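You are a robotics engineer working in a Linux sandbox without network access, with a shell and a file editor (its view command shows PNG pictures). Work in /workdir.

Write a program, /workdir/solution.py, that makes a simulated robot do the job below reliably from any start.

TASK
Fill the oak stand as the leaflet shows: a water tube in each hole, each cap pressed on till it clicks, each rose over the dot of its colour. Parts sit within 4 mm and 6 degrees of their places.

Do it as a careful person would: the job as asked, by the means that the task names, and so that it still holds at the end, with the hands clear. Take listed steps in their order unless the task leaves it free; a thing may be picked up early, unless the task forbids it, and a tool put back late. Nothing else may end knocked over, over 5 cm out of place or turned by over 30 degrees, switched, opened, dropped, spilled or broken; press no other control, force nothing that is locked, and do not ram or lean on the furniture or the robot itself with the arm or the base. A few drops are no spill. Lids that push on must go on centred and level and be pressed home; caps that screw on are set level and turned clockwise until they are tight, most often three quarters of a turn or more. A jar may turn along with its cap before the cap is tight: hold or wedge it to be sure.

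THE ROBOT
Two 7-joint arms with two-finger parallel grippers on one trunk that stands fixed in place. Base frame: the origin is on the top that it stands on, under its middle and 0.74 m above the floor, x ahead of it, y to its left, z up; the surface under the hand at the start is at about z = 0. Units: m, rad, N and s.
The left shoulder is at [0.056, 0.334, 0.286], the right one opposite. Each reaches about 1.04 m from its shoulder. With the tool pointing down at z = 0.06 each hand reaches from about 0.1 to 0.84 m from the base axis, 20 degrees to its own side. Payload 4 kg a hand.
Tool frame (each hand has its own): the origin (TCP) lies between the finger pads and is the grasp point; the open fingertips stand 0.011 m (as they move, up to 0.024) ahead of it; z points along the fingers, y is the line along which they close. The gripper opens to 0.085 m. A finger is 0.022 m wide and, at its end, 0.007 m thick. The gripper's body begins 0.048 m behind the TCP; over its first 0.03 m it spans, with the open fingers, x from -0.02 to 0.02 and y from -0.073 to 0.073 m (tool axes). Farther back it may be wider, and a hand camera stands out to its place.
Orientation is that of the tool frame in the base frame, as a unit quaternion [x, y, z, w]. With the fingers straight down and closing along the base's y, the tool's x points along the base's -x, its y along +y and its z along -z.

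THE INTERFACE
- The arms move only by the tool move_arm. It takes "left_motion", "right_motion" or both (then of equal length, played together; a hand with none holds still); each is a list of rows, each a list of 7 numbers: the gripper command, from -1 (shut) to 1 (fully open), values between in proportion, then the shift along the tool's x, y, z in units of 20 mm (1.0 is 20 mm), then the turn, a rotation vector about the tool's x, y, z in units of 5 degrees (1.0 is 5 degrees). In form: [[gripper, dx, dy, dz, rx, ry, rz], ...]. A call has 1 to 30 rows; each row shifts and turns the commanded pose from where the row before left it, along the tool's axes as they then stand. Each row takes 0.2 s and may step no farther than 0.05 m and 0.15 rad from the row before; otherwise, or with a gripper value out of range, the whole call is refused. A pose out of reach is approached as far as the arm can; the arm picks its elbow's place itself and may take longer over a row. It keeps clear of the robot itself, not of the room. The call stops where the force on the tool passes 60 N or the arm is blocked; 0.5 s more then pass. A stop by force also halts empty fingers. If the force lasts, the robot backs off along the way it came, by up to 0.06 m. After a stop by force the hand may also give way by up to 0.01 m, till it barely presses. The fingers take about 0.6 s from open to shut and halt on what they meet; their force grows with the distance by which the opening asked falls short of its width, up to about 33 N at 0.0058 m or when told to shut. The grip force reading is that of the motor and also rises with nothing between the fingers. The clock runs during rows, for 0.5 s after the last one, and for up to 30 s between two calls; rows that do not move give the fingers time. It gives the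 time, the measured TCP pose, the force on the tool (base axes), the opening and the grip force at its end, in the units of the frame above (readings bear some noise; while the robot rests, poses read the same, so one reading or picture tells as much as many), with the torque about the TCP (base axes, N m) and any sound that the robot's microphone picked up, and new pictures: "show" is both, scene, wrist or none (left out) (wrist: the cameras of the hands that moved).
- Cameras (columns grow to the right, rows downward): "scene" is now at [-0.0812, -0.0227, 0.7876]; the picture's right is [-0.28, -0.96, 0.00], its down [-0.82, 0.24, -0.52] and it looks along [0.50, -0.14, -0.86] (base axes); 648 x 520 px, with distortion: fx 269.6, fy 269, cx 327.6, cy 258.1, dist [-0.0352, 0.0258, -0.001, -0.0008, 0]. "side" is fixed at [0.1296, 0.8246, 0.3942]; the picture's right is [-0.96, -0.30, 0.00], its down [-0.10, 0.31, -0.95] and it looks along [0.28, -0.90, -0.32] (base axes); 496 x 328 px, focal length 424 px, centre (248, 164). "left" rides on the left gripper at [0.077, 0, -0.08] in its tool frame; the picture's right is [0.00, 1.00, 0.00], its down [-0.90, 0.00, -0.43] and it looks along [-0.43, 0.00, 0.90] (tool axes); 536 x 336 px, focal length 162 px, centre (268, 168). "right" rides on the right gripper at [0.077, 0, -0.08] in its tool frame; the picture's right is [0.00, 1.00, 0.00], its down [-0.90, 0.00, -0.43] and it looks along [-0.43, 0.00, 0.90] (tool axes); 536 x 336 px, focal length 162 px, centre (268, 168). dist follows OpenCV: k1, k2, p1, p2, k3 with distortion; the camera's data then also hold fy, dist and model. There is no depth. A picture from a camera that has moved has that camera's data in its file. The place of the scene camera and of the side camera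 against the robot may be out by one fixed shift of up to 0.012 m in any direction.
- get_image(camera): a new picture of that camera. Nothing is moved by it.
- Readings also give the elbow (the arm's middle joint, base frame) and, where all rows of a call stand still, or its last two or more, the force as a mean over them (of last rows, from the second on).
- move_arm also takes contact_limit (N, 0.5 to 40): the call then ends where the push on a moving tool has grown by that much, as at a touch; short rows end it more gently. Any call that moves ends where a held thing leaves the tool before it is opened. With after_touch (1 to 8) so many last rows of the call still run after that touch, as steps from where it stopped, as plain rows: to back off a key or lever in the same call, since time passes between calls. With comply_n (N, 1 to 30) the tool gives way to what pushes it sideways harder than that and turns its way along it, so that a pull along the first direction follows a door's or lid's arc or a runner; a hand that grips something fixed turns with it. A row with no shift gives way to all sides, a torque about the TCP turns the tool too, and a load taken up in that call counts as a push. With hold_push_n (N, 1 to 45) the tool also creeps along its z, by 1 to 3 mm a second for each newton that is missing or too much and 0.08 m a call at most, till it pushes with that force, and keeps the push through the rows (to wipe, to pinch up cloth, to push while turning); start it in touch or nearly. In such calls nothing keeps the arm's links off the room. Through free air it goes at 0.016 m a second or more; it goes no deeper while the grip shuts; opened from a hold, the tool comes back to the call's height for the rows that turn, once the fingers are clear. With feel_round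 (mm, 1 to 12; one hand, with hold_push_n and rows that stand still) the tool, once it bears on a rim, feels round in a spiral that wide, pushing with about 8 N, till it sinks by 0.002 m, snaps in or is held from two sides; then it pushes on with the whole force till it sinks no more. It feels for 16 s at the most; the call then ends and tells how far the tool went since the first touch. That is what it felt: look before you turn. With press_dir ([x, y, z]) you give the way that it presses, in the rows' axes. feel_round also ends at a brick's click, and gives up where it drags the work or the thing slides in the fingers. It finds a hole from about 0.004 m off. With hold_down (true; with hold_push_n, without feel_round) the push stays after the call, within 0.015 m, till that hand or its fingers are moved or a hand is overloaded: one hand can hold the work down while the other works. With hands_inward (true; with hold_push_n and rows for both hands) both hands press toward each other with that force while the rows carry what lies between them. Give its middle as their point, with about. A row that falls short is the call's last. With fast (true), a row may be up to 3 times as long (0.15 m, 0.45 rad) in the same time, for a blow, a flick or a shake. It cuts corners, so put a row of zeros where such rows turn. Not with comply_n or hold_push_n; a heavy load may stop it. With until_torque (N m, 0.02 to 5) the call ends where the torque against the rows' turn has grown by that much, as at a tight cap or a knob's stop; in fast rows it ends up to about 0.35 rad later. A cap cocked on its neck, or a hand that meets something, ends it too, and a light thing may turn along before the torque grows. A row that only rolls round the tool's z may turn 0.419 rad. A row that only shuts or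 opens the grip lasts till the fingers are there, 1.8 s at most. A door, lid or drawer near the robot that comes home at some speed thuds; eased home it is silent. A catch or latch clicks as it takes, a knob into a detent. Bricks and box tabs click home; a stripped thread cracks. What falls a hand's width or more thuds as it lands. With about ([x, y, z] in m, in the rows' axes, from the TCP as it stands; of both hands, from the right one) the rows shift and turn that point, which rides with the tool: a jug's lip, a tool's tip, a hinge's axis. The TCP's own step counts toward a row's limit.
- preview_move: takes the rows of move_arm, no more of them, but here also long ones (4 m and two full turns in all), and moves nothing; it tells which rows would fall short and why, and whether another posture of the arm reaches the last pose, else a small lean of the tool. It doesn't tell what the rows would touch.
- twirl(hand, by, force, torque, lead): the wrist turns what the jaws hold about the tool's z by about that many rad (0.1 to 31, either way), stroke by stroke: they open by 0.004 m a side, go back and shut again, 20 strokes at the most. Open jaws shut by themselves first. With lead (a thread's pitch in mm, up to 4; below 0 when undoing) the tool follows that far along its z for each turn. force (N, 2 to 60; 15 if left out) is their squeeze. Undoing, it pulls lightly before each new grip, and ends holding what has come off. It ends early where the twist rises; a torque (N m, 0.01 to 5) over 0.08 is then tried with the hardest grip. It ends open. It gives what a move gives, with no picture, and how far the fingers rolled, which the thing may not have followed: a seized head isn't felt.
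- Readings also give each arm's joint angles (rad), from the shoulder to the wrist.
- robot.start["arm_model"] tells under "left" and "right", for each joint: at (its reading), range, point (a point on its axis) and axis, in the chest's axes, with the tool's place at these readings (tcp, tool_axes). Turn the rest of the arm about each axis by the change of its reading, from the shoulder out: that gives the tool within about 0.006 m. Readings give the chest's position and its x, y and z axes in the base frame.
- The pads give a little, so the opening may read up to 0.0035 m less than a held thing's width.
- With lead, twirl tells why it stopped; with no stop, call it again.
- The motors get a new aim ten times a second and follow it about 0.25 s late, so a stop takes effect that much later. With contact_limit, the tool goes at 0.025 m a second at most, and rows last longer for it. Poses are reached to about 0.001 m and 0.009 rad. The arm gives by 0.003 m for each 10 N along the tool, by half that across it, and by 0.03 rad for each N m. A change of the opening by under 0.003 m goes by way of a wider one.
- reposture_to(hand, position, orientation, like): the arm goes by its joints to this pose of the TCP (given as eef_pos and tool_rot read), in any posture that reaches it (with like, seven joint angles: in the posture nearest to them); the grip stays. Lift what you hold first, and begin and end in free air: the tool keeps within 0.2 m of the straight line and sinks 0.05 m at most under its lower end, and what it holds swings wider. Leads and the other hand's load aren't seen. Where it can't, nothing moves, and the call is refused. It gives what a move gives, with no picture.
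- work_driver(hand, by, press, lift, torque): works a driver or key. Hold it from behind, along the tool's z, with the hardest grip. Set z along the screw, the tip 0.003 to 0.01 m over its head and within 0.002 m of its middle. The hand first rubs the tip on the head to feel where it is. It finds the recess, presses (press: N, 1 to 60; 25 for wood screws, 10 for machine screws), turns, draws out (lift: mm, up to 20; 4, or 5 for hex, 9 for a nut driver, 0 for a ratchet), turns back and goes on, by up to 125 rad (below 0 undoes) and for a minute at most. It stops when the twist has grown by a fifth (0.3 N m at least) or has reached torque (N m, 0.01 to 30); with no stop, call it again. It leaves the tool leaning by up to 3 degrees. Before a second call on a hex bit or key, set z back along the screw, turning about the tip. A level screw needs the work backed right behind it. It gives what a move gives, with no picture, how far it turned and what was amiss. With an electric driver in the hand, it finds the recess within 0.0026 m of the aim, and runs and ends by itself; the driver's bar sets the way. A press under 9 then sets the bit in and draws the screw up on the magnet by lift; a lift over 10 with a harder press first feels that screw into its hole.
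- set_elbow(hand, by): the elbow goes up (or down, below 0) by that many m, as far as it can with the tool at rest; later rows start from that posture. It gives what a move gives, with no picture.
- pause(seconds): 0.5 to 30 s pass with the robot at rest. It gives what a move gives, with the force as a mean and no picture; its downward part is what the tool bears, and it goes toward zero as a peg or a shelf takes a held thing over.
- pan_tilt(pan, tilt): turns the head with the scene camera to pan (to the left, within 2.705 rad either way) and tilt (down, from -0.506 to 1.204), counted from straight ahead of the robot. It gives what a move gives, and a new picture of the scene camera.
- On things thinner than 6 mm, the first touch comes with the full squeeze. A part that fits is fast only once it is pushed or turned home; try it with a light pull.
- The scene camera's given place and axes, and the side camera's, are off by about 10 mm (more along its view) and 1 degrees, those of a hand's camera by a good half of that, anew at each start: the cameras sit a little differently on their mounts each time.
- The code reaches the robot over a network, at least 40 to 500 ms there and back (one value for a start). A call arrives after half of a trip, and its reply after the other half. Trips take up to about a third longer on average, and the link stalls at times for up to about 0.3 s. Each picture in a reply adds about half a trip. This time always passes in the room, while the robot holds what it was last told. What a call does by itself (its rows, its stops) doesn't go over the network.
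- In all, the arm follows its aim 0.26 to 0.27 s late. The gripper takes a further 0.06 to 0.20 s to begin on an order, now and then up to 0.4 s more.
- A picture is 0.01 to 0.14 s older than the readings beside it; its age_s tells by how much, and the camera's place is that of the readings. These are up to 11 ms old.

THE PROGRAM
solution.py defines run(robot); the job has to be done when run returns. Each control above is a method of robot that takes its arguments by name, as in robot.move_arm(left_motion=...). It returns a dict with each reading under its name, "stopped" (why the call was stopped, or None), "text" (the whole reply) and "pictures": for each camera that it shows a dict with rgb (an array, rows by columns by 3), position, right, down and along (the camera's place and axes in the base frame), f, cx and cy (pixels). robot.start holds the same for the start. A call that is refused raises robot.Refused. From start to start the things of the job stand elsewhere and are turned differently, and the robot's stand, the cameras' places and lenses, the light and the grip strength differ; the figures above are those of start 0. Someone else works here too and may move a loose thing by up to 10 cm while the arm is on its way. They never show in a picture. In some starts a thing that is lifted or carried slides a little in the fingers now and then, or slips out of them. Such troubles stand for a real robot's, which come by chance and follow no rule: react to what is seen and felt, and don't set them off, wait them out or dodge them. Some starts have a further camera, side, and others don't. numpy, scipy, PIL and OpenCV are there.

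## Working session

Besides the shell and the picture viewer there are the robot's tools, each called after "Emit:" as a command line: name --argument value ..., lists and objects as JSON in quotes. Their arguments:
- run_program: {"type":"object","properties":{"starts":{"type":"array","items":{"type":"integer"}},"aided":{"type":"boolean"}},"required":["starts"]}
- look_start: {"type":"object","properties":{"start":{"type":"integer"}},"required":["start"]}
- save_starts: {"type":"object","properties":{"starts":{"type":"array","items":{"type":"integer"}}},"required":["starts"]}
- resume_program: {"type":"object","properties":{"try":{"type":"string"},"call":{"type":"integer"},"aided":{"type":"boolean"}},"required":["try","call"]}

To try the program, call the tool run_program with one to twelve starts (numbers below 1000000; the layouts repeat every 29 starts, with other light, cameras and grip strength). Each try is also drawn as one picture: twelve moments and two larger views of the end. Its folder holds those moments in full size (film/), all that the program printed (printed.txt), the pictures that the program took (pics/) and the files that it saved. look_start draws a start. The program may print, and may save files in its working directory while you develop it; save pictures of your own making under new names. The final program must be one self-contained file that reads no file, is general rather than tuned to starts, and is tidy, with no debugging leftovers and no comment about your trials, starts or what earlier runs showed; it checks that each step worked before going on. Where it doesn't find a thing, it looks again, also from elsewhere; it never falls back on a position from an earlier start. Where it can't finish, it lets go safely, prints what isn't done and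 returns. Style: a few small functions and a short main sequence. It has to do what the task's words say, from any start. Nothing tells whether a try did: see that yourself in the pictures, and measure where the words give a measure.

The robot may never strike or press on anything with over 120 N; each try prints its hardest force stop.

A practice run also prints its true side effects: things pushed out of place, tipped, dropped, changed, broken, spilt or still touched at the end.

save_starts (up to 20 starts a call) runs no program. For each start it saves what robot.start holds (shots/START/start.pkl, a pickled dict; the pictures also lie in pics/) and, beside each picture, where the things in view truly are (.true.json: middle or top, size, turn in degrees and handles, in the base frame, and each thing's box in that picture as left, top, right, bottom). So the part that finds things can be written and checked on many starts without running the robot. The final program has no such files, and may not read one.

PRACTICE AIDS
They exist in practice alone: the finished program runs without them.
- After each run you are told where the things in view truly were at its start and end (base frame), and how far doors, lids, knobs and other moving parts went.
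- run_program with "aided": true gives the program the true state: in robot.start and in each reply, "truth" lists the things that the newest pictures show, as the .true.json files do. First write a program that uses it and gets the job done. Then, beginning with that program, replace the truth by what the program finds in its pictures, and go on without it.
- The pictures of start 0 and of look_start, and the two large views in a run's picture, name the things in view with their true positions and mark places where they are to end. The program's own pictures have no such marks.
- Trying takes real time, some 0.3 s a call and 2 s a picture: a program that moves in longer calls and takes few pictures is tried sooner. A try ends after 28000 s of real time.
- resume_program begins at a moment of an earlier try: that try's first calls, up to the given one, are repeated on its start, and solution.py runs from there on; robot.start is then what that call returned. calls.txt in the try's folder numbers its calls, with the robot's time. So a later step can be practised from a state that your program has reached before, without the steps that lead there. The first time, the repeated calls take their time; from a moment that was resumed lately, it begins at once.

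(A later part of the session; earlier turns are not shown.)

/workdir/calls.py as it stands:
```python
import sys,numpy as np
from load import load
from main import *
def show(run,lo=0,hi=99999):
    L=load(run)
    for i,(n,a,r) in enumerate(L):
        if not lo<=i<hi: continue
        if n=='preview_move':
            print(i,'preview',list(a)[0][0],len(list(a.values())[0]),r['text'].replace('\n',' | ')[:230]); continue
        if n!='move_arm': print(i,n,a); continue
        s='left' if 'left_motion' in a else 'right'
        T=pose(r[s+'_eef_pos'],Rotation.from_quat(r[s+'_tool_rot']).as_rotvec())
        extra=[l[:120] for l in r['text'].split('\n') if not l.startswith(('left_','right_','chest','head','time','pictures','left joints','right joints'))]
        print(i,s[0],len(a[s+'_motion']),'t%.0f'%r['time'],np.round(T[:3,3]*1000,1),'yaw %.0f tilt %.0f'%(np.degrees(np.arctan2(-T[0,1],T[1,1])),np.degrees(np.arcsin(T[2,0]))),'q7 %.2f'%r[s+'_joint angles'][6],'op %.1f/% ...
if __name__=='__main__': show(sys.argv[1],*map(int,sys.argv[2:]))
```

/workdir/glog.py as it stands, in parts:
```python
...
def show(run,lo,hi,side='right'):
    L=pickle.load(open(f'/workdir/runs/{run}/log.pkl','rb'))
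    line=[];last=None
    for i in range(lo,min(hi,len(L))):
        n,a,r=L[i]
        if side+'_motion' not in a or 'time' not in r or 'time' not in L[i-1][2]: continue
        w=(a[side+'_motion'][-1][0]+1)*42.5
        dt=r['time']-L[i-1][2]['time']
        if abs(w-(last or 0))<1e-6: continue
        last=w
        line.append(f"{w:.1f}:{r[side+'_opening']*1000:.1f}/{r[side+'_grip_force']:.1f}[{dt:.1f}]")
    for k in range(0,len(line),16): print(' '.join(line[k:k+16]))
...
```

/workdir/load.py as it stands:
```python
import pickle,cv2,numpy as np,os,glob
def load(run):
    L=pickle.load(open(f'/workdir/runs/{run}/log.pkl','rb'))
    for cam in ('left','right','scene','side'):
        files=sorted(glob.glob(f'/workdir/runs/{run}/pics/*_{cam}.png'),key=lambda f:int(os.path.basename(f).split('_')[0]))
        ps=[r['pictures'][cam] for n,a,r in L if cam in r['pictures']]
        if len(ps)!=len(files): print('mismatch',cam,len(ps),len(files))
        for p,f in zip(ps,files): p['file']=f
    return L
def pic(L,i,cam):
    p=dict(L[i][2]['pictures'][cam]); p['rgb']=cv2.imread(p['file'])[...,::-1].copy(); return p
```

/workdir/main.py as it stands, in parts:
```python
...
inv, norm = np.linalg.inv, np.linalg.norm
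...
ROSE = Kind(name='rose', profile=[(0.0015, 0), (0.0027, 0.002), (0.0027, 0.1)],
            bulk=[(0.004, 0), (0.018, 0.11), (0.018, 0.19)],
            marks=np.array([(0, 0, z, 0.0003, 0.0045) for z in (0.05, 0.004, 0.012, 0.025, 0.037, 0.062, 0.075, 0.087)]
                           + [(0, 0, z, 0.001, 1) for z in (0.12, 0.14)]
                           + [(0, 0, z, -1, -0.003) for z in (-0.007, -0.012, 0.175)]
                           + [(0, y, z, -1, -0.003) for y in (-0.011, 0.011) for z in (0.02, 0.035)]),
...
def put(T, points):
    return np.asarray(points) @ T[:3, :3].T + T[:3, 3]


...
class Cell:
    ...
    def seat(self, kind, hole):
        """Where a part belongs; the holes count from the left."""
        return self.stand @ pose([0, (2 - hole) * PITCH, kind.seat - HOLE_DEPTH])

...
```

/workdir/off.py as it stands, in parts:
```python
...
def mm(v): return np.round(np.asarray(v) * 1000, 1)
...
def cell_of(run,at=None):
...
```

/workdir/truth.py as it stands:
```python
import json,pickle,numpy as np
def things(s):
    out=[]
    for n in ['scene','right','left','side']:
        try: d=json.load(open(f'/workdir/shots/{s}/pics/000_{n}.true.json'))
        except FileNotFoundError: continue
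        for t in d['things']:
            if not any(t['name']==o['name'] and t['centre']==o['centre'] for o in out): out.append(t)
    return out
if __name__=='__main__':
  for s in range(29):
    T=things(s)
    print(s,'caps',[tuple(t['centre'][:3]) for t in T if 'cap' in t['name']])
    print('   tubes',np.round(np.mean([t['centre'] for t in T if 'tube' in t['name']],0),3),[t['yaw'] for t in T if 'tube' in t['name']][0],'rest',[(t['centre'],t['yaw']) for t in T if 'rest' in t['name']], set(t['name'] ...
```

```bash
cd /workdir; for d in runs/030*; do echo "== $d"; grep " z " $d/out.txt | cut -c1-200; done
```

```text
== runs/030_start0
1 0 z FMAX 23.7 0.0
2 0 z FMAXleft 26.5
12 0 z 36.0 37.5>41.0/13.9 37.5>41.0/13.9 37.5>41.0/14.3
21 1 z 37.2 35.3>39.1/15.7 35.3>39.1/15.1 35.3>39.1/15.0
30 2 z 36.0 35.7>39.1/13.4 35.7>39.1/13.1 35.7>39.1/12.8
39 3 z 37.2 35.3>38.7/14.6 35.3>38.7/14.1 35.3>38.7/14.2
48 4 z 37.2 32.0>35.3/12.7 32.0>34.8/13.0 32.0>34.8/12.6
== runs/030_start1
1 0 z FMAX 26.3 0.0002
2 0 z FMAXleft 25.2
11 0 z 32.8 37.8>41.9/15.0 37.8>41.9/14.7 37.8>41.9/14.6
20 1 z 36.7 35.6>40.1/16.1 35.6>40.1/16.6 35.6>40.1/16.1
29 2 z 35.6 36.0>39.1/11.3 36.0>39.1/10.1 36.0>38.5/9.6
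37 3 z 32.9 35.6>39.2/10.0 35.6>39.2/10.2 35.6>39.2/10.2
46 4 z 36.7 32.3>35.4/9.5 32.3>35.0/7.1 32.3>34.2/7.4
== runs/030_start14
1 0 z FMAX 31.0 0.0
2 0 z FMAXleft 31.5
10 0 z 34.3 38.3>42.0/15.9 38.3>41.7/15.2 38.3>41.7/15.5
18 1 z 34.8 36.1>39.1/11.7 36.1>39.1/11.5 36.1>39.1/11.6
26 2 z 32.6 36.5>39.5/11.5 36.5>39.5/11.4 36.5>39.5/11.6
35 3 z 36.2 36.1>39.2/10.7 36.1>39.2/11.5 36.1>39.2/11.1
44 4 z 36.4 32.8>35.6/10.0 32.8>35.6/10.1 32.8>35.6/10.1
== runs/030_start15
1 0 z FMAX 30.1 0.0001
2 0 z FMAXleft 30.3
10 0 z 34.1 38.2>41.5/12.9 38.2>41.5/13.2 38.2>41.5/13.4
18 1 z 34.5 36.0>39.0/14.3 36.0>39.0/14.9 36.0>39.0/13.3
26 2 z 33.1 36.4>39.5/13.8 36.4>39.5/14.2 36.4>39.5/14.0
35 3 z 37.5 36.0>38.9/11.2 36.0>38.9/11.8 36.0>38.9/12.0
44 4 z 36.5 32.7>35.4/7.8 32.7>35.4/8.0 32.7>35.4/7.8
== runs/030_start3
1 0 z FMAX 25.9 0.0001
2 0 z FMAXleft 24.3
11 0 z 36.7 37.8>42.4/11.3 37.8>42.4/11.3 37.8>42.4/11.1
20 1 z 35.8 35.6>40.6/12.8 35.6>40.0/13.0 35.6>40.0/13.1
28 2 z 33.2 36.0>39.8/8.9 36.0>39.8/9.5 36.0>39.4/8.8
37 3 z 37.3 35.6>39.7/9.5 35.6>39.7/9.6 35.6>39.7/9.5
46 4 z 37.4 32.3>36.2/7.6 32.3>36.2/8.1 32.3>35.5/7.5
== runs/030_start6
1 0 z FMAX 27.5 0.0
2 0 z FMAXleft 29.2
10 0 z 33.7 38.0>42.3/10.5 38.0>42.3/10.3 38.0>42.3/10.2
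18 1 z 33.6 35.8>40.3/10.6 35.8>40.3/10.7 35.8>40.3/10.0
27 2 z 37.1 36.2>39.7/9.9 36.2>39.7/9.9 36.2>39.7/10.5
35 3 z 34.9 35.8>39.7/10.0 35.8>39.7/9.5 35.8>39.7/10.0
44 4 z 37.1 32.5>34.9/5.9 32.5>34.9/6.0 32.5>34.9/5.6
== runs/030_start8
1 0 z FMAX 16.4 0.0002
2 0 z FMAXleft 19.3
10 0 z 33.8 36.9>42.2/12.4 36.9>42.2/13.1 36.9>42.2/13.2
19 1 z 36.0 34.6>40.0/12.7 34.6>40.0/12.3 34.6>40.0/12.5
28 2 z 36.0 35.0>39.3/9.3 35.0>39.3/10.2 35.0>39.3/8.8
37 3 z 37.6 34.6>39.0/11.7 34.6>39.0/11.7 34.6>39.0/11.8
46 4 z 36.4 31.3>35.5/10.2 31.3>35.5/10.8 31.3>35.5/10.1
== runs/030_start9
1 0 z FMAX 33.5 0.0002
2 0 z FMAXleft 33.8
10 0 z 33.0 38.5>41.9/14.2 38.5>41.9/14.7 38.5>41.9/14.4
19 1 z 35.3 36.3>40.4/12.7 36.3>40.4/12.5 36.3>40.4/13.1
28 2 z 35.5 36.7>39.6/7.6 36.7>39.6/7.1 36.7>39.6/7.5
37 3 z 36.6 36.3>39.6/9.5 36.3>39.6/9.6 36.3>39.6/10.1
46 4 z 36.2 33.0>35.0/8.4 33.0>35.0/8.3 33.0>35.0/7.2
```

```bash
cd /workdir && for d in runs/025* runs/023* runs/021* runs/020* runs/019* runs/01[0-3]*; do [ -f $d/out.txt ] && echo $d $(grep "  picked" $d/out.txt | awk '{printf "%s/%s ", $3,$4}'); done
```

```text
runs/025_start1 16.6/32.5 16.9/32.7 16.0/32.8 17.0/33.1 15.7/32.9 24.5/32.7 22.6/33.1 23.9/32.8 22.6/33.0 22.5/32.6 23.7/33.2 41.7/8.6 40.9/7.3 39.9/4.5 39.5/9.4 37.6/9.2
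runs/025_start15 17.0/38.2 16.9/37.5 16.8/37.6 16.0/37.3 16.8/37.7 22.7/38.0 24.3/37.8 22.5/38.3 22.6/38.2 24.0/37.8 39.1/8.3 38.0/8.1 38.9/7.6 37.6/8.4
runs/025_start8 16.8/22.8 15.6/22.8 17.2/22.9 16.1/22.9 16.4/22.6 24.1/23.0 22.3/23.2 23.2/23.3 22.9/22.6 23.8/22.1 43.0/8.0
runs/025_start9 16.8/41.7 16.2/41.4 16.3/41.1 16.8/41.8 16.4/42.2 22.8/41.8 23.2/41.4 24.0/41.7
runs/023_start14 41.4/4.3 38.9/5.5 40.0/4.7 39.8/6.4 34.9/5.8
runs/021_start3 16.9/33.9 16.6/34.3 17.1/33.7 16.6/33.7 16.6/33.8 24.3/33.9 22.7/33.8 22.7/33.4 23.9/33.7 22.5/33.5 41.6/3.7
runs/020_start0 16.6/32.9 16.7/33.0 16.8/32.8 17.0/33.1 17.0/32.4 23.1/32.7 23.5/32.6 24.0/33.0 24.3/32.5 23.9/32.8 24.0/32.6 22.3/33.2 21.9/32.4 22.5/33.3 21.7/32.6 21.9/32.9 22.0/32.5 21.9/33.5 22.1/33.1 23.2/32.5 23.2/32.6
runs/010_start0
runs/011_start0
runs/012_start0
runs/013_start101
runs/013_start102
runs/013_start103
runs/013_start104
```

```bash
cd /workdir && cat off.py | head -60; grep -n -A22 "PICK rose 3" runs/025_start15/out.txt | cut -c1-220 | head -60
```

```text
from main import *
from load import *
from truth import things
import time,pickle
np.set_printoptions(precision=2,suppress=True,linewidth=190)
def mm(v): return np.round(np.asarray(v) * 1000, 1)
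def ps(T): return f'{mm(T[:3,3])} lean {angle(T[:3,2],Z):.1f}@{bearing(T[:3,2]):.0f}'
KINDS={k.name:k for k in STEPS}
NAMES={'tube': 'water', 'cap': 'cap', 'rose': 'single'}
def truth_near(L,i,kind,T):
    c=put(T,Z*kind.bulk[-1][1]/2)
    for n,a,r in L[i:max(i-3,0):-1]:
        ts=[t for t in r.get('truth') or [] if NAMES[kind.name] in t['name']]
        if ts:
            t=min(ts,key=lambda t:norm(t['centre']-c)); return f"err {mm(c-t['centre'])} true tilt {t['tilt']}"
def cell_of(run,at=None):
    S=pickle.load(open(f'/workdir/runs/{run}/states.pkl','rb')); st=S[max([k for k in S if k<=at] or [min(S)]) if at is not None else min(S)]
    cell=Cell.__new__(Cell)
    cell.stand, cell.dots, cell.furniture, cell.filled = st['stand'], st['dots'], st['furniture'], list(st['filled'])
    cell.loose = [(KINDS[k], p, c) for k, p, c in st['loose']]
    for side, d in st['arms'].items():
        a = Arm.__new__(Arm); vars(a).update(d); a.cell, a.load = cell, []
        a.camera = Camera.__new__(Camera); vars(a.camera).update(d['camera']); setattr(cell, side, a)
    cell.arms = cell.left, cell.right
    return cell
def view_at(cell,L,i):
    r=L[i][2]; side=[s for s in r['pictures'] if s in ('left','right')][0]; cell.reply=r; arm=getattr(cell,side)
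    v=View(pic(L,i,side),arm.camera,arm.pose,arm.boxes()+arm.other.boxes()); v.file=r['pictures'][side]['file']; v.i=i; v.side=side
    return v
def looks(L,lo,hi): return [i for i in range(max(lo,1),min(hi+1,len(L))) if L[i][2].get('pictures')]
def draw(v,shapes,scale=4,half=60,centre=None):
    im=cv2.resize(cv2.imread(v.file),None,fx=scale,fy=scale,interpolation=cv2.INTER_CUBIC)
    for pts,col in shapes:
        mix,_=outline(v,pts); P=mix@pts
        for p,s in zip(v.project(P),v.sees(P)): cv2.circle(im,tuple(np.rint((p+0.5)*scale).astype(int)),1,col if s else (255,0,0),-1)
    c=np.rint((v.project(shapes[0][0].mean(0) if centre is None else centre)+0.5)*scale).astype(int); h=half*scale
    im=cv2.copyMakeBorder(im,h,h,h,h,0); c=np.clip(c,0,[536*scale,336*scale])
    im=im[c[1]:c[1]+2*h,c[0]:c[0]+2*h].copy(); cv2.putText(im,f'{v.i} {v.side}',(3,14),0,0.5,(0,0,255),1); return im
def sheet(ims,cols,out='v/a.png'):
    ims=list(ims)
    while len(ims)%cols: ims.append(ims[0]*0)
    cv2.imwrite(out,np.vstack([np.hstack(ims[i:i+cols]) for i in range(0,len(ims),cols)]))
185:499 PICK rose 3 right (0, -90) [ 403.7 -122.1   32.1] lean 93.5@-12 t=862
186-500   measure rose [ 402.2 -123.3   32.1] lean 93.5@-11 moved [-0.  -0.3 -1.2] turned 1.3 [1.] err [-0.6 -0.9 -0.7] true tilt 94
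187-502   measure rose [ 402.5 -123.3   32.1] lean 93.5@-10 moved [0.  0.4 0.3] turned 0.5 [0.91 0.99] err [-0.2 -0.2 -0.7] true tilt 94
188-514     . move_arm ['stopped in row 2 (right hand): the held thing left the tool; the commanded pose is now the measured one']
189-518     . move_arm ['stopped in row 2 (right hand): the held thing left the tool; the commanded pose is now the measured one']
190-521   picked 37.6 8.4
191-524   carried [273.  -59.  308.6] cam 86 37.6 7.4 [-0.1  0.8 -0.3  1.9 -0.9  1.7 -0.5]
192-526   watch True left 45 wanted [-133.   47.] dist 190.4 tilt 30 [ 0.4  0.6 -0.1  1.5 -0.5  1.2 -2.6]
193-528   measure rose [267.8 -41.5 139.6] lean 3.2@-105 moved [ 0.8 -0.5 -0.6] turned 3.1 [0.83 1.  ] err [-0.6  0.3 -0.5] true tilt 4
194-531   measure rose [265.3 -51.9 140.6] lean 0.5@-173 moved [-0.   0.5  0.1] turned 0.3 [0.97 1.  ] err [-0.6 -0.  -0.4] true tilt 1
195-536   push True foot [  1.    0.4 -80.9] F [-0.1, 0.1, -0.8]
196-540   is_seated False err [-2.1  4.1 -2. ] true tilt 4
197-540 SETBACK the rose did not stay in place
198-544   watch True left 30 wanted [35] dist 160.0 tilt 30 [ 0.5  0.8 -0.1  1.4 -0.4  1.2 -2.5]
199-545   is_seated False err [-2.1  4.1 -2. ] true tilt 4
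200-549   watch True right -30 wanted [-35] dist 156.4 tilt 30 [ 0.5  0.7  0.1  1.6 -0.5  1.2 -2.2]
201-550   is_seated False err [-2.1  4.1 -2. ] true tilt 4
202-572 STOCK 6 r[479, -209, 26]4/0.22 r[698, -544, 15]2/0.25
203-572 SETBACK no rose was seen
204-594 STOCK 6 r[484, -209, 26]4/0.05
205-594 SETBACK no rose was seen
206-616 STOCK 6 r[479, -209, 26]4/0.14 r[732, -590, 15]0/0.08
207-616 SETBACK no rose was seen
```

```bash
cd /workdir && cat > lean.py <<'E'
from off import *
import sys
for run in sys.argv[1:]:
    L=pickle.load(open(f'runs/{run}/log.pkl','rb')); cell=cell_of(run)
    for hole in range(5):
        c=put(cell.seat(ROSE,hole),Z*0.095); last=None
        for i,(n,a,r) in enumerate(L):
            ts=[t for t in r.get('truth') or [] if 'single' in t['name'] and norm(t['centre']-c)<0.02]
            if ts:
                t=ts[0]; s=(mm(t['centre']-c).round().tolist(),t['tilt'])
                if s!=last: print(run,hole,i,'t=%.0f'%r['time'],mm(t['centre']-c),t['tilt'],'open',mm(r['left_opening']),mm(r['right_opening']),{k:v for k,v in t.items() if k in('yaw','size')})
                last=s
E
python3 lean.py 025_start15 025_start1 023_start14; python3 calls.py 025_start15 531 541 | cut -c1-250
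```

```text
025_start15 0 411 t=724 [ 1.  -0.1  4. ] 0 open 85.2 38.8 {'size': [0.052, 0.035, 0.191], 'yaw': 44.0}
025_start15 0 412 t=725 [ 1.  -1.1  4. ] 0 open 85.2 38.8 {'size': [0.052, 0.035, 0.191], 'yaw': 44.0}
025_start15 0 413 t=726 [-1.   0.9  2. ] 1 open 85.2 51.8 {'size': [0.052, 0.035, 0.191], 'yaw': 43.0}
025_start15 1 450 t=785 [ 1.  -0.1  3. ] 0 open 85.2 38.0 {'size': [0.063, 0.036, 0.19], 'yaw': 10.0}
025_start15 1 451 t=786 [ 0.  -0.1  4. ] 0 open 85.2 38.0 {'size': [0.063, 0.036, 0.19], 'yaw': 10.0}
025_start15 1 452 t=787 [ 1.  -0.1  2. ] 0 open 85.2 38.0 {'size': [0.063, 0.036, 0.19], 'yaw': 10.0}
025_start15 1 453 t=787 [ 0.  -0.1  3. ] 0 open 85.2 38.0 {'size': [0.063, 0.036, 0.19], 'yaw': 10.0}
025_start15 1 454 t=789 [2.  0.9 1. ] 1 open 85.2 52.0 {'size': [0.063, 0.036, 0.19], 'yaw': 8.0}
025_start15 1 455 t=790 [2.  1.9 1. ] 1 open 85.2 52.0 {'size': [0.063, 0.036, 0.19], 'yaw': 8.0}
025_start15 1 456 t=791 [2.  2.9 1. ] 2 open 85.2 52.0 {'size': [0.063, 0.036, 0.19], 'yaw': 8.0}
531 l 1 t910 [411.5  -1.8 186. ] yaw -45 tilt -0 q7 -2.60 op 85.2/0.2 F [0.2, 0.1, 1.0] ['/582_left'] 
532 r 4 t912 [272.1 -59.5 271.4] yaw 135 tilt -86 q7 -0.48 op 37.6/7.6 F [0.7, -1.0, -1.3]  
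533 r 1 t913 [274.3 -59.3 271.6] yaw 135 tilt -87 q7 -0.48 op 37.6/7.5 F [0.0, -0.7, -0.3]  
534 r 1 t914 [272.9 -59.4 272.4] yaw 135 tilt -87 q7 -0.48 op 37.6/7.6 F [0.2, 0.8, -0.3]  
535 r 1 t915 [273.  -59.4 272.4] yaw 135 tilt -87 q7 -0.48 op 37.6/7.5 F [-0.3, 0.2, -0.1]  
536 r 18 t919 [274.3 -58.9 184.8] yaw 135 tilt -87 q7 -0.35 op 37.6/7.1 F [-0.1, 0.1, -0.8]  
537 r 1 t920 [273.4 -60.1 184.9] yaw 135 tilt -87 q7 -0.34 op 37.6/6.8 F [-0.3, -0.5, 0.2]  
538 r 2 t921 [273.1 -60.  184.9] yaw 135 tilt -87 q7 -0.34 op 52.6/0.2 F [0.2, 0.3, 0.4]  
539 r 3 t922 [309.5 -96.2 186.7] yaw 135 tilt -87 q7 -0.39 op 52.6/0.1 F [0.4, -0.6, 0.3]  
540 l 1 t923 [411.5  -1.9 186. ] yaw -45 tilt -0 q7 -2.60 op 85.2/0.1 F [-0.9, 1.1, -0.3] ['/592_left'] Traceback (most recent call last):
  File "/workdir/lean.py", line 11, in <module>
    if s!=last: print(run,hole,i,'t=%.0f'%r['time'],mm(t['centre']-c),t['tilt'],'open',mm(r['left_opening']),mm(r['right_opening']),{k:v for k,v in t.items() if k in('yaw','size')})
                                          ~^^^^^^^^
KeyError: 'time'
```

```bash
cd /workdir && sed -i "s/r\['time'\]/r.get('time',0)/; s/mm(r\['left_opening'\]),mm(r\['right_opening'\])/mm(r.get('left_opening',0)),mm(r.get('right_opening',0))/" lean.py; python3 lean.py 025_start15 025_start1 023_start14 | cut -c1-140
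```

```text
025_start15 0 411 t=724 [ 1.  -0.1  4. ] 0 open 85.2 38.8 {'size': [0.052, 0.035, 0.191], 'yaw': 44.0}
025_start15 0 412 t=725 [ 1.  -1.1  4. ] 0 open 85.2 38.8 {'size': [0.052, 0.035, 0.191], 'yaw': 44.0}
025_start15 0 413 t=726 [-1.   0.9  2. ] 1 open 85.2 51.8 {'size': [0.052, 0.035, 0.191], 'yaw': 43.0}
025_start15 1 450 t=785 [ 1.  -0.1  3. ] 0 open 85.2 38.0 {'size': [0.063, 0.036, 0.19], 'yaw': 10.0}
025_start15 1 451 t=786 [ 0.  -0.1  4. ] 0 open 85.2 38.0 {'size': [0.063, 0.036, 0.19], 'yaw': 10.0}
025_start15 1 452 t=787 [ 1.  -0.1  2. ] 0 open 85.2 38.0 {'size': [0.063, 0.036, 0.19], 'yaw': 10.0}
025_start15 1 453 t=787 [ 0.  -0.1  3. ] 0 open 85.2 38.0 {'size': [0.063, 0.036, 0.19], 'yaw': 10.0}
025_start15 1 454 t=789 [2.  0.9 1. ] 1 open 85.2 52.0 {'size': [0.063, 0.036, 0.19], 'yaw': 8.0}
025_start15 1 455 t=790 [2.  1.9 1. ] 1 open 85.2 52.0 {'size': [0.063, 0.036, 0.19], 'yaw': 8.0}
025_start15 1 456 t=791 [2.  2.9 1. ] 2 open 85.2 52.0 {'size': [0.063, 0.036, 0.19], 'yaw': 8.0}
025_start15 1 457 t=0 [2.  1.9 1. ] 2 open 0 0 {'size': [0.063, 0.036, 0.19], 'yaw': 8.0}
025_start15 1 458 t=794 [2.  1.9 1. ] 1 open 85.2 52.0 {'size': [0.063, 0.036, 0.19], 'yaw': 8.0}
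025_start15 2 490 t=845 [ 1.  -0.1  4. ] 1 open 85.2 38.9 {'size': [0.051, 0.037, 0.191], 'yaw': 36.0}
025_start15 2 491 t=846 [2.  1.9 4. ] 1 open 85.2 38.9 {'size': [0.051, 0.037, 0.191], 'yaw': 36.0}
025_start15 2 492 t=847 [ 1.  -0.1  1. ] 2 open 85.2 52.2 {'size': [0.051, 0.037, 0.191], 'yaw': 35.0}
025_start15 3 536 t=919 [1.1 0.9 2. ] 0 open 85.2 37.6 {'size': [0.048, 0.034, 0.191], 'yaw': 54.0}
025_start15 3 537 t=920 [ 0.1 -0.1  2. ] 1 open 85.2 37.6 {'size': [0.048, 0.034, 0.191], 'yaw': 54.0}
025_start15 3 538 t=921 [ 2.1 -4.1  2. ] 4 open 85.2 52.6 {'size': [0.048, 0.034, 0.191], 'yaw': 54.0}
025_start1 0 568 t=960 [ 1.3 -0.3  5. ] 0 open 85.1 41.7 {'size': [0.052, 0.035, 0.191], 'yaw': 45.0}
025_start1 0 570 t=962 [ 1.3 -1.3  2. ] 1 open 85.1 51.9 {'size': [0.052, 0.035, 0.191], 'yaw': 43.0}
025_start1 0 571 t=964 [ 1.3 -2.3  2. ] 1 open 85.1 51.9 {'size': [0.052, 0.035, 0.191], 'yaw': 43.0}
025_start1 1 616 t=1024 [ 0.2 -2.3  1. ] 1 open 40.9 85.2 {'size': [0.063, 0.036, 0.19], 'yaw': -65.0}
025_start1 1 617 t=1025 [ 1.2 -1.3  1. ] 1 open 40.9 85.2 {'size': [0.063, 0.036, 0.19], 'yaw': -65.0}
025_start1 1 618 t=1027 [ 2.2 -2.3  1. ] 2 open 51.7 85.2 {'size': [0.063, 0.036, 0.19], 'yaw': -66.0}
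025_start1 1 619 t=1028 [ 1.2 -1.3  1. ] 2 open 51.7 85.2 {'size': [0.063, 0.036, 0.19], 'yaw': -66.0}
025_start1 1 620 t=1029 [ 1.2 -2.3  1. ] 2 open 51.7 85.2 {'size': [0.063, 0.036, 0.19], 'yaw': -66.0}
025_start1 1 625 t=1038 [3.2 6.7 1. ] 6 open 85.3 85.2 {'size': [0.063, 0.036, 0.19], 'yaw': -61.0}
025_start1 2 660 t=1095 [1.1 1.7 3. ] 0 open 85.3 39.9 {'size': [0.051, 0.037, 0.191], 'yaw': 34.0}
025_start1 2 661 t=1096 [2.1 1.7 3. ] 0 open 85.3 39.9 {'size': [0.051, 0.037, 0.191], 'yaw': 34.0}
025_start1 2 662 t=1097 [2.1 1.7 1. ] 1 open 85.3 52.3 {'size': [0.051, 0.037, 0.191], 'yaw': 33.0}
025_start1 2 663 t=1099 [2.1 0.7 1. ] 1 open 85.3 52.3 {'size': [0.051, 0.037, 0.191], 'yaw': 33.0}
025_start1 3 709 t=1167 [1.  0.7 3. ] 0 open 39.5 85.3 {'size': [0.048, 0.034, 0.191], 'yaw': 100.0}
025_start1 3 710 t=1168 [ 0.  -0.3  3. ] 0 open 39.5 85.3 {'size': [0.048, 0.034, 0.191], 'yaw': 100.0}
025_start1 3 711 t=1170 [ 0.  -2.3  1. ] 2 open 52.5 85.3 {'size': [0.048, 0.034, 0.191], 'yaw': 100.0}
025_start1 3 712 t=1171 [ 1.  -2.3  1. ] 1 open 52.5 85.3 {'size': [0.048, 0.034, 0.191], 'yaw': 101.0}
025_start1 3 713 t=1172 [ 1.  -2.3  1. ] 2 open 52.5 85.3 {'size': [0.048, 0.034, 0.191], 'yaw': 101.0}
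025_start1 4 799 t=1312 [4.9 4.7 2. ] 0 open 85.2 37.6 {'size': [0.057, 0.04, 0.191], 'yaw': 39.0}
025_start1 4 800 t=1314 [4.9 3.7 3. ] 0 open 85.2 37.6 {'size': [0.057, 0.04, 0.191], 'yaw': 39.0}
025_start1 4 801 t=1315 [2.9 0.7 1. ] 2 open 85.2 52.5 {'size': [0.057, 0.04, 0.191], 'yaw': 37.0}
023_start14 0 32 t=621 [ 0.9 -0.4 11. ] 0 open 84.9 41.4 {'size': [0.052, 0.035, 0.191], 'yaw': 45.0}
023_start14 0 34 t=623 [ 0.9 -0.4  2. ] 1 open 84.9 51.8 {'size': [0.052, 0.035, 0.191], 'yaw': 44.0}
023_start14 1 72 t=681 [ 1.9 -0.4  6. ] 1 open 84.9 38.9 {'size': [0.063, 0.036, 0.19], 'yaw': 10.0}
023_start14 1 74 t=683 [ 0.9 -0.4  1. ] 1 open 84.9 52.0 {'size': [0.063, 0.036, 0.19], 'yaw': 8.0}
023_start14 2 111 t=743 [1.9 2.6 2. ] 1 open 84.9 40.0 {'size': [0.051, 0.037, 0.191], 'yaw': 36.0}
023_start14 2 112 t=744 [1.9 1.6 2. ] 1 open 84.9 39.6 {'size': [0.051, 0.037, 0.191], 'yaw': 36.0}
023_start14 2 113 t=745 [-0.1  0.6  1. ] 1 open 84.9 52.4 {'size': [0.051, 0.037, 0.191], 'yaw': 35.0}
023_start14 2 114 t=746 [-0.1  0.6  1. ] 2 open 84.9 52.4 {'size': [0.051, 0.037, 0.191], 'yaw': 35.0}
023_start14 3 146 t=799 [-0.   0.6  1. ] 1 open 84.9 39.9 {'size': [0.048, 0.034, 0.191], 'yaw': 53.0}
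023_start14 3 147 t=800 [-0.  -0.4  1. ] 1 open 84.9 39.9 {'size': [0.048, 0.034, 0.191], 'yaw': 53.0}
023_start14 3 148 t=801 [ 1.  -1.4  2. ] 1 open 84.9 39.9 {'size': [0.048, 0.034, 0.191], 'yaw': 53.0}
023_start14 3 149 t=802 [ 1.  -0.4  1. ] 1 open 84.9 39.9 {'size': [0.048, 0.034, 0.191], 'yaw': 53.0}
023_start14 3 150 t=803 [-1.  -1.4  1. ] 2 open 84.9 52.1 {'size': [0.048, 0.034, 0.191], 'yaw': 53.0}
023_start14 3 151 t=804 [-0.  -1.4  1. ] 2 open 84.9 52.1 {'size': [0.048, 0.034, 0.191], 'yaw': 53.0}
023_start14 4 230 t=933 [5.  2.6 3. ] 1 open 84.9 34.9 {'size': [0.057, 0.04, 0.191], 'yaw': 22.0}
023_start14 4 231 t=934 [4.  3.6 3. ] 1 open 84.9 34.9 {'size': [0.057, 0.04, 0.191], 'yaw': 22.0}
023_start14 4 232 t=934 [5.  1.6 3. ] 1 open 84.9 34.9 {'size': [0.057, 0.04, 0.191], 'yaw': 22.0}
023_start14 4 233 t=936 [3.  0.6 1. ] 2 open 84.9 52.1 {'size': [0.057, 0.04, 0.191], 'yaw': 21.0}
```

```bash
cd /workdir && ls start0 start0/pics shots | head -60; cat start0/pics/000_scene.json | head -c 1500; echo; ls shots/0/pics; cat shots/0/pics/*scene.true.json | head -c 2500
```

```text
shots:
0
1
10
11
12
13
14
15
16
17
18
19
2
20
21
22
23
24
25
26
27
28
3
4
5
6
7
8
9

start0:
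pics

start0/pics:
000_left.json
000_left.png
000_right.json
000_right.png
000_scene.json
000_scene.png
000_side.json
000_side.png
{"position": [-0.0812, -0.0227, 0.7876], "right": [-0.2764, -0.961, 0.0], "down": [-0.8219, 0.2364, -0.5183], "along": [0.4981, -0.1433, -0.8552], "f": 269.6, "cx": 327.6, "cy": 258.1, "fy": 269.0, "dist": [-0.0352, 0.0258, -0.001, -0.0008, 0], "model": "radial", "age_s": 0.045}
000_left.json
000_left.png
000_left.true.json
000_right.json
000_right.png
000_right.true.json
000_scene.json
000_scene.png
000_scene.true.json
000_side.json
000_side.png
000_side.true.json
{"time_s": 0.0, "things": [{"name": "water tube", "centre": [0.23, 0.304, 0.045], "size": [0.017, 0.017, 0.08], "yaw": -92.0, "tilt": 0, "foot_top_z": [0.005, 0.085], "box": [161, 330, 178, 342]}, {"name": "single rose", "centre": [0.435, -0.399, 0.027], "size": [0.052, 0.035, 0.191], "yaw": -69.0, "tilt": 93, "foot_top_z": [0.004, 0.051], "box": [361, 209, 403, 245]}, {"name": "water tube", "centre": [0.228, 0.248, 0.045], "size": [0.017, 0.017, 0.08], "yaw": -92.0, "tilt": 0, "foot_top_z": [0.005, 0.085], "box": [184, 325, 200, 337]}, {"name": "single rose", "centre": [0.353, -0.188, 0.026], "size": [0.063, 0.036, 0.19], "yaw": -62.0, "tilt": 94, "foot_top_z": [-0.013, 0.066], "box": [311, 240, 354, 280]}, {"name": "water tube", "centre": [0.225, 0.193, 0.045], "size": [0.017, 0.017, 0.08], "yaw": -92.0, "tilt": 0, "foot_top_z": [0.005, 0.085], "box": [206, 320, 220, 333]}, {"name": "single rose", "centre": [0.462, -0.468, 0.027], "size": [0.051, 0.037, 0.191], "yaw": -67.0, "tilt": 94, "foot_top_z": [-0.001, 0.055], "box": [376, 200, 418, 234]}, {"name": "water tube", "centre": [0.285, 0.274, 0.045], "size": [0.017, 0.017, 0.08], "yaw": -92.0, "tilt": 0, "foot_top_z": [0.005, 0.085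], "box": [173, 308, 189, 320]}, {"name": "single rose", "centre": [0.382, -0.262, 0.027], "size": [0.048, 0.034, 0.191], "yaw": -70.0, "tilt": 94, "foot_top_z": [0.0, 0.054], "box": [332, 228, 371, 267]}, {"name": "water tube", "centre": [0.282, 0.218, 0.045], "size": [0.017, 0.017, 0.08], "yaw": -92.0, "tilt": 0, "foot_top_z": [0.005, 0.085], "box": [195, 303, 209, 316]}, {"name": "single rose", "centre": [0.408, -0.33, 0.029], "size": [0.057, 0.04, 0.191], "yaw": -65.0, "tilt": 93, "foot_top_z": [-0.004, 0.063], "box": [346, 218, 388, 256]}, {"name": "pierced cap", "centre": [0.165, 0.078, 0.007], "size": [0.024, 0.024, 0.013], "yaw": 11.0, "tilt": 0, "foot_top_z": [0.0, 0.013], "box": [258, 336, 267, 345]}, {"name": "pierced cap", "centre": [0.438, 0.048, 0.007], "size": [0.024, 0.024, 0.013], "yaw": 144.0, "tilt": 0, "foot_top_z": [0.0, 0.013], "box": [253, 255, 261, 263]}, {"name": "pierced cap", "centre": [0.354, 0.212, 0.007], "size": [0.024, 0.024, 0.013], "yaw": 131.0, "tilt": 0, "foot_top_z": [0.0, 0.013], "box": [204, 289, 213, 298]}, {"name": "pierced cap", "centre": [0.152, 0.278, 0.007], "size": [0.024, 0.024, 0.013], "yaw": 107.0, "tilt": 0, "foot_top_z": [0.0, 0.013], "box": [183, 361, 195, 372]}, {"name": "pierced cap", "centre": [0.268, -0.052, 0.007], "size
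```

View /workdir/runs/025_start15/film.png

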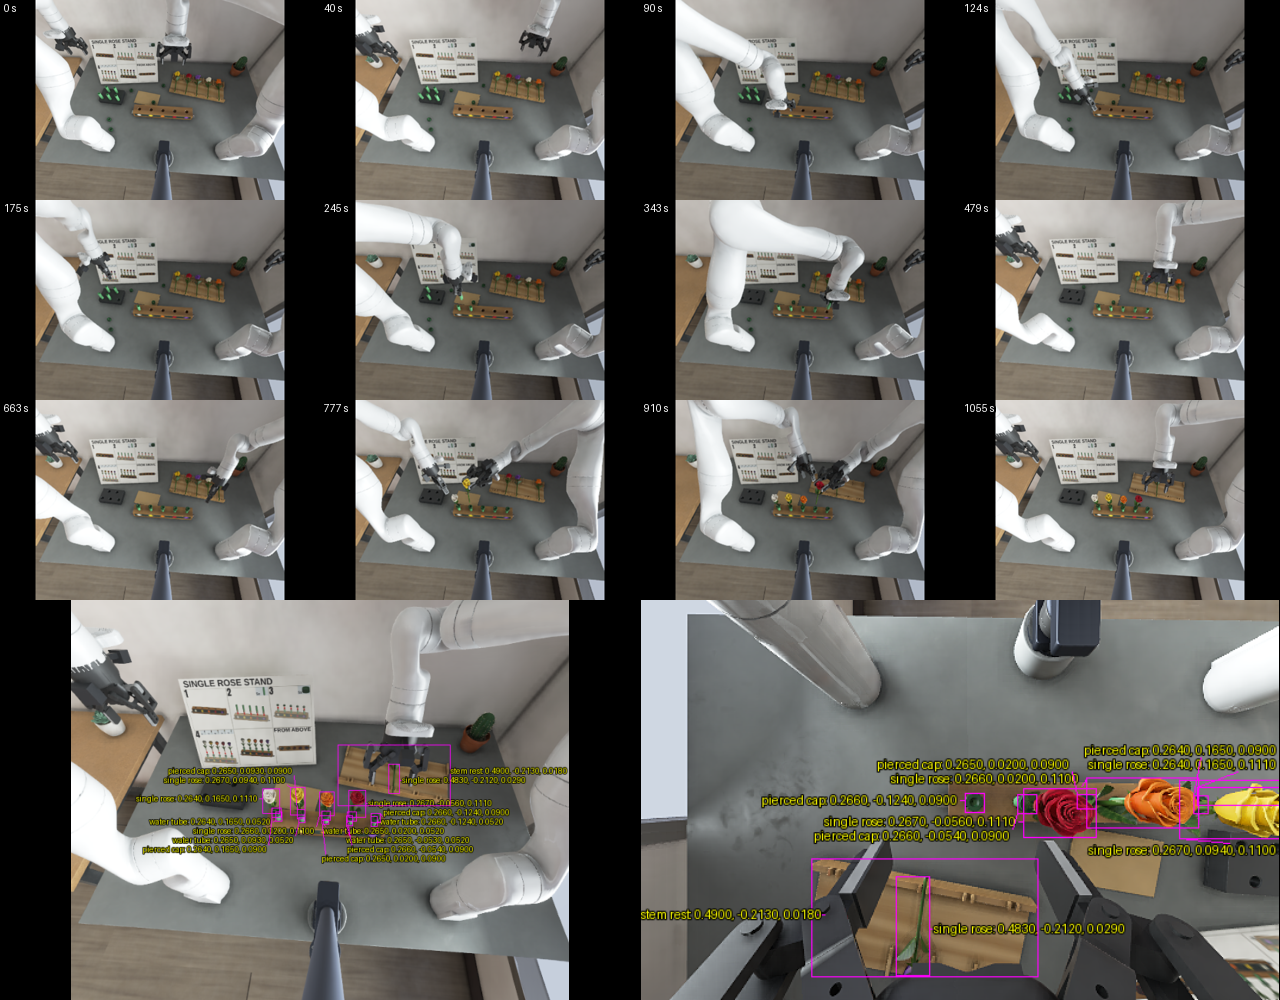

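```bash
cd /workdir && ls v | head -50; python3 - <<'E'
import json,glob
best=[]
for f in glob.glob('shots/*/pics/*.true.json'):
    for t in json.load(open(f))['things']:
        if t['name']=='leaflet':
            b=t['box']; best.append(((b[2]-b[0])*(b[3]-b[1]),f,b))
best.sort(reverse=True); print(best[:6])
E
python3 - <<'E'
import pickle,glob,os
best=[]
for d in glob.glob('/workdir/runs/025*'):
    L=pickle.load(open(d+'/log.pkl','rb'))
    for i,(n,a,r) in enumerate(L):
        for c,p in r.get('pictures',{}).items():
            import numpy as np
            pos=np.array(p['position']); al=np.array(p['along'])
            for t in L[0][2]['truth']:
                if t['name']=='leaflet':
                    v=np.array(t['centre'])-pos; 
                    if v@al/np.linalg.norm(v)>0.9 and v[0]>0.12: best.append((np.linalg.norm(v),p.get('file')))
best.sort(); print(best[:6])
E
```

```text
a.png
b.png
c.png
d.png
m0.png
m1.png
m2.png
[(105840, 'shots/21/pics/000_left.true.json', [33, 97, 523, 313]), (69498, 'shots/9/pics/000_left.true.json', [11, 125, 362, 323]), (66568, 'shots/26/pics/000_left.true.json', [0, 70, 424, 227]), (62328, 'shots/16/pics/000_left.true.json', [89, 140, 407, 336]), (62320, 'shots/6/pics/000_left.true.json', [28, 146, 356, 336]), (61272, 'shots/14/pics/000_left.true.json', [115, 123, 448, 307])]
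[(np.float64(0.2915138933224281), None), (np.float64(0.2964312399191421), None), (np.float64(0.297823924492308), None), (np.float64(0.29887992572268884), None), (np.float64(0.29985668243345853), None), (np.float64(0.30223164956701676), None)]
```

```bash
cd /workdir && python3 - <<'E'
from off import *
import glob
best=[]
for d in glob.glob('/workdir/runs/025*'):
    L=pickle.load(open(d+'/log.pkl','rb'))
    t=[t for n,a,r in L[:40] for t in r.get('truth') or [] if t['name']=='leaflet'][0]
    for i,(n,a,r) in enumerate(L):
        for c,p in r.get('pictures',{}).items():
            pos=np.array(p['position']); al=np.array(p['along'])
            v=np.array(t['centre'])+[-0.02,-0.12,-0.06]-pos
            if v@al/np.linalg.norm(v)>0.8 and v[0]>0.08: best.append((np.linalg.norm(v),d,i,c))
best.sort(); print(best[:6])
E
cat load.py
```

```text
[(np.float64(0.25469754612088435), '/workdir/runs/025_start1', 289, 'right'), (np.float64(0.33525895961182), '/workdir/runs/025_start15', 580, 'left'), (np.float64(0.335844026297923), '/workdir/runs/025_start15', 201, 'left'), (np.float64(0.3359590748885941), '/workdir/runs/025_start15', 11, 'left'), (np.float64(0.33912752763525406), '/workdir/runs/025_start15', 253, 'left'), (np.float64(0.34050417031220037), '/workdir/runs/025_start15', 602, 'left')]
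import pickle,cv2,numpy as np,os,glob
def load(run):
    L=pickle.load(open(f'/workdir/runs/{run}/log.pkl','rb'))
    for cam in ('left','right','scene','side'):
        files=sorted(glob.glob(f'/workdir/runs/{run}/pics/*_{cam}.png'),key=lambda f:int(os.path.basename(f).split('_')[0]))
        ps=[r['pictures'][cam] for n,a,r in L if cam in r['pictures']]
        if len(ps)!=len(files): print('mismatch',cam,len(ps),len(files))
        for p,f in zip(ps,files): p['file']=f
    return L
def pic(L,i,cam):
    p=dict(L[i][2]['pictures'][cam]); p['rgb']=cv2.imread(p['file'])[...,::-1].copy(); return p
```

View /workdir/shots/21/pics/000_left.png

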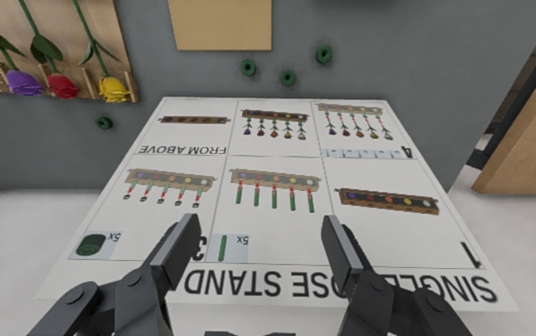

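```bash
cd /workdir && python3 calls.py 025_start1 598 628 | cut -c1-200; awk '$1>=572 && $1<=630' runs/025_start1/out.txt | cut -c1-260
```

```text
598 preview l 25 left hand would fall short: row 11, 12, 13, 14, 15, 16, 17, 18, 19, 20, 24, 25 (row 11: joint 6 at its end (1 is at the shoulder); short by 0.005 m and 0.052 rad; no clear posture rea
599 preview l 26 left hand would fall short: row 11, 12, 13, 14, 15, 16, 17, 18, 19, 20, 21, 24, 25, 26 (row 11: joint 6 at its end (1 is at the shoulder); short by 0.005 m and 0.052 rad; no clear pos
600 preview l 26 left hand would fall short: row 13, 14, 15, 16, 17, 18, 19, 20, 21, 22, 24, 25, 26 (row 13: joint 6 at its end (1 is at the shoulder); short by 0.011 m and 0.105 rad; no clear posture
601 preview l 27 left hand would fall short: row 13, 14, 15, 16, 17, 18, 19, 20, 21, 22, 23, 25, 26, 27 (row 13: joint 6 at its end (1 is at the shoulder); short by 0.007 m and 0.07 rad; no clear post
602 preview l 28 left hand would fall short: row 13, 14, 15, 16, 17, 18, 19, 20, 21, 22, 23, 24, 26, 27, 28 (row 13: joint 6 at its end (1 is at the shoulder); short by 0.009 m and 0.087 rad; no clear
603 preview l 23 left hand would fall short: row 11, 12, 13, 14, 15, 16, 17, 18, 21, 23 (row 11: joint 6 at its end (1 is at the shoulder); short by 0.015 m and 0.122 rad; no clear posture reaches the
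604 preview l 24 left hand would fall short: row 11, 12, 13, 14, 15, 16, 17, 18, 24 (row 11: joint 6 at its end (1 is at the shoulder); short by 0.008 m and 0.07 rad; no clear posture reaches the last
605 preview l 25 left hand would fall short: row 11, 12, 13, 14, 15, 16, 17, 18, 24, 25 (row 11: joint 6 at its end (1 is at the shoulder); short by 0.006 m and 0.052 rad; no clear posture reaches the
606 preview l 18 every row is in reach
607 l 15 t1009 [205.9  80.  306.6] yaw 60 tilt -90 q7 0.56 op 40.9/7.2 F [0.1, 0.4, -0.1]  
608 preview r 18 every row is in reach
609 r 18 t1014 [342.1 110.1 158.9] yaw 60 tilt 0 q7 -2.56 op 85.2/0.0 F [-0.7, 0.1, -0.4]  
610 l 1 t1015 [205.7  80.  306.7] yaw 60 tilt -90 q7 0.56 op 40.9/6.8 F [-0.2, 0.2, -0.4] ['/662_left'] 
611 r 1 t1016 [341.9 109.7 159.1] yaw 60 tilt 0 q7 -2.56 op 85.2/0.1 F [-0.2, 0.0, -0.1] ['663_right'] 
612 l 3 t1018 [208.9  76.1 274.2] yaw 60 tilt -89 q7 0.56 op 40.9/6.8 F [0.2, 0.6, 0.8]  
613 l 1 t1018 [207.2  75.8 274.3] yaw 60 tilt -89 q7 0.56 op 40.9/7.0 F [-0.3, -0.4, 0.9]  
614 l 1 t1019 [208.3  77.7 272.6] yaw 60 tilt -89 q7 0.55 op 40.9/6.4 F [0.2, 0.4, 0.2]  
615 l 1 t1020 [207.2  76.3 272.8] yaw 60 tilt -89 q7 0.55 op 40.9/6.6 F [-0.5, -0.4, 0.4]  
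616 l 17 t1024 [207.4  75.4 187.9] yaw 60 tilt -89 q7 0.45 op 40.9/6.3 F [-0.2, -0.7, -0.6]  
617 l 1 t1025 [208.4  76.6 188.1] yaw 60 tilt -89 q7 0.45 op 40.9/6.6 F [-0.4, -0.4, 0.4]  
618 l 2 t1027 [208.3  76.6 188.4] yaw 60 tilt -89 q7 0.45 op 51.7/0.1 F [0.5, 0.8, -0.8]  
619 l 3 t1028 [186.   37.4 186.6] yaw 60 tilt -89 q7 0.49 op 51.7/0.0 F [-0.5, 0.4, 0.7]  ["left hand out of reach, approached as far as the arm can: row 3 (row 3: the arm would meet the robot's body;
620 r 1 t1029 [341.9 109.8 159.1] yaw 60 tilt 0 q7 -2.56 op 85.2/0.1 F [0.2, 1.2, -0.2] ['672_right'] 
621 preview l 21 left hand would fall short: row 1 (row 1: the arm would meet the other arm; short by 0.031 m and 0.0 rad; another posture of the arm reaches the last pose)
622 preview l 23 left hand would fall short: row 1, 2, 3 (row 1: the arm would meet the other arm; short by 0.036 m and 0.0 rad; another posture of the arm reaches the last pose)
623 preview l 25 left hand would fall short: row 1, 2, 3, 4, 5 (row 1: the arm would meet the other arm; short by 0.037 m and 0.0 rad; another posture of the arm reaches the last pose)
624 l 5 t1031 [186.3  37.6 189.9] yaw 60 tilt -89 q7 0.49 op 85.3/0.1 F [0.7, 0.0, -0.5]  ['left hand out of reach, approached as far as the arm can: row 1 (row 1: the arm would meet the other arm; sh
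625 reposture_to {'hand': 'left', 'position': [0.35, 0.47, 0.35], 'like': [-0.65, 0.2, -0.3, 1.65, 0.05, 1.3, 0.3], 'orientation': [1.0, -6.123233995736766e-17, -6.123233995736766e-17, -3.749399456654
626 preview r 16 every row is in reach
627 r 12 t1042 [ 442.4 -325.   131.1] yaw 12 tilt 3 q7 -2.63 op 85.2/0.0 F [0.4, 0.7, 0.6]  
572   is_seated True err [-1.3  2.3 -2. ] true tilt 1
572 STATE [3, 2, 2, 2, 2] t=964 cpu 60
577 PICK rose 1 left (0, -90) [289.5 -91.3  32.1] lean 93.5@16 t=977
578   measure rose [292.  -91.1  31.9] lean 93.5@16 moved [ 0.  -0.7  2.4] turned 0.3 [0.98] err [-0.8  0.6  0.1] true tilt 94
580   measure rose [297.1 -89.5  31.6] lean 93.5@16 moved [0.  0.2 5.3] turned 0.0 [0.92 1.  ] err [ 4.3  2.2 -0.2] true tilt 94
582     . move_arm ["stopped in row 7 (left hand): the force on the tool changed by as much as was asked; the commanded pose now lies on the row's line, as far along as th"]
596   picked 40.9 7.3
607   carried [205.9  80.  306.6] cam 120 40.9 7.2 [1.8 0.9 0.3 1.6 0.6 2.  0.6]
609   watch True right -30 wanted [-212.  -32.] dist 157.6 tilt 30 [ 0.7  0.7  0.1  1.4 -0.6  1.3 -2.6]
611   measure rose [212.5  93.5 135.7] lean 0.7@101 moved [ 1.1  2.  -2.9] turned 0.8 [0.9  0.98] err [-0.7  0.6  1.7] true tilt 1
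616   push True foot [ -0.4  -1.7 -79.1] F [-0.2, -0.7, -0.6]
619     . move_arm ["left hand out of reach, approached as far as the arm can: row 3 (row 3: the arm would meet the robot's body; short by 0.005 m and 0.0 rad)"]
620   is_seated True err [-1.2  2.3 -1. ] true tilt 2
620 STATE [3, 3, 2, 2, 2] t=1029 cpu 61
624     . move_arm ['left hand out of reach, approached as far as the arm can: row 1 (row 1: the arm would meet the other arm; short by 0.03 m and 0.0 rad)']
627 PICK rose 2 right (0, -90) [ 353.7 -377.9   32.1] lean 93.5@12 t=1042
628   measure rose [ 350.3 -379.9   32.3] lean 93.5@13 moved [-0.  -0.7 -3.8] turned 0.6 [1.] err [-0.2  1.8 -0.5] true tilt 94
630   measure rose [ 350.5 -379.7   32.3] lean 93.5@13 moved [-0.   0.1  0.3] turned 0.1 [0.95 1.  ] err [ 0.1  1.9 -0.5] true tilt 94
```

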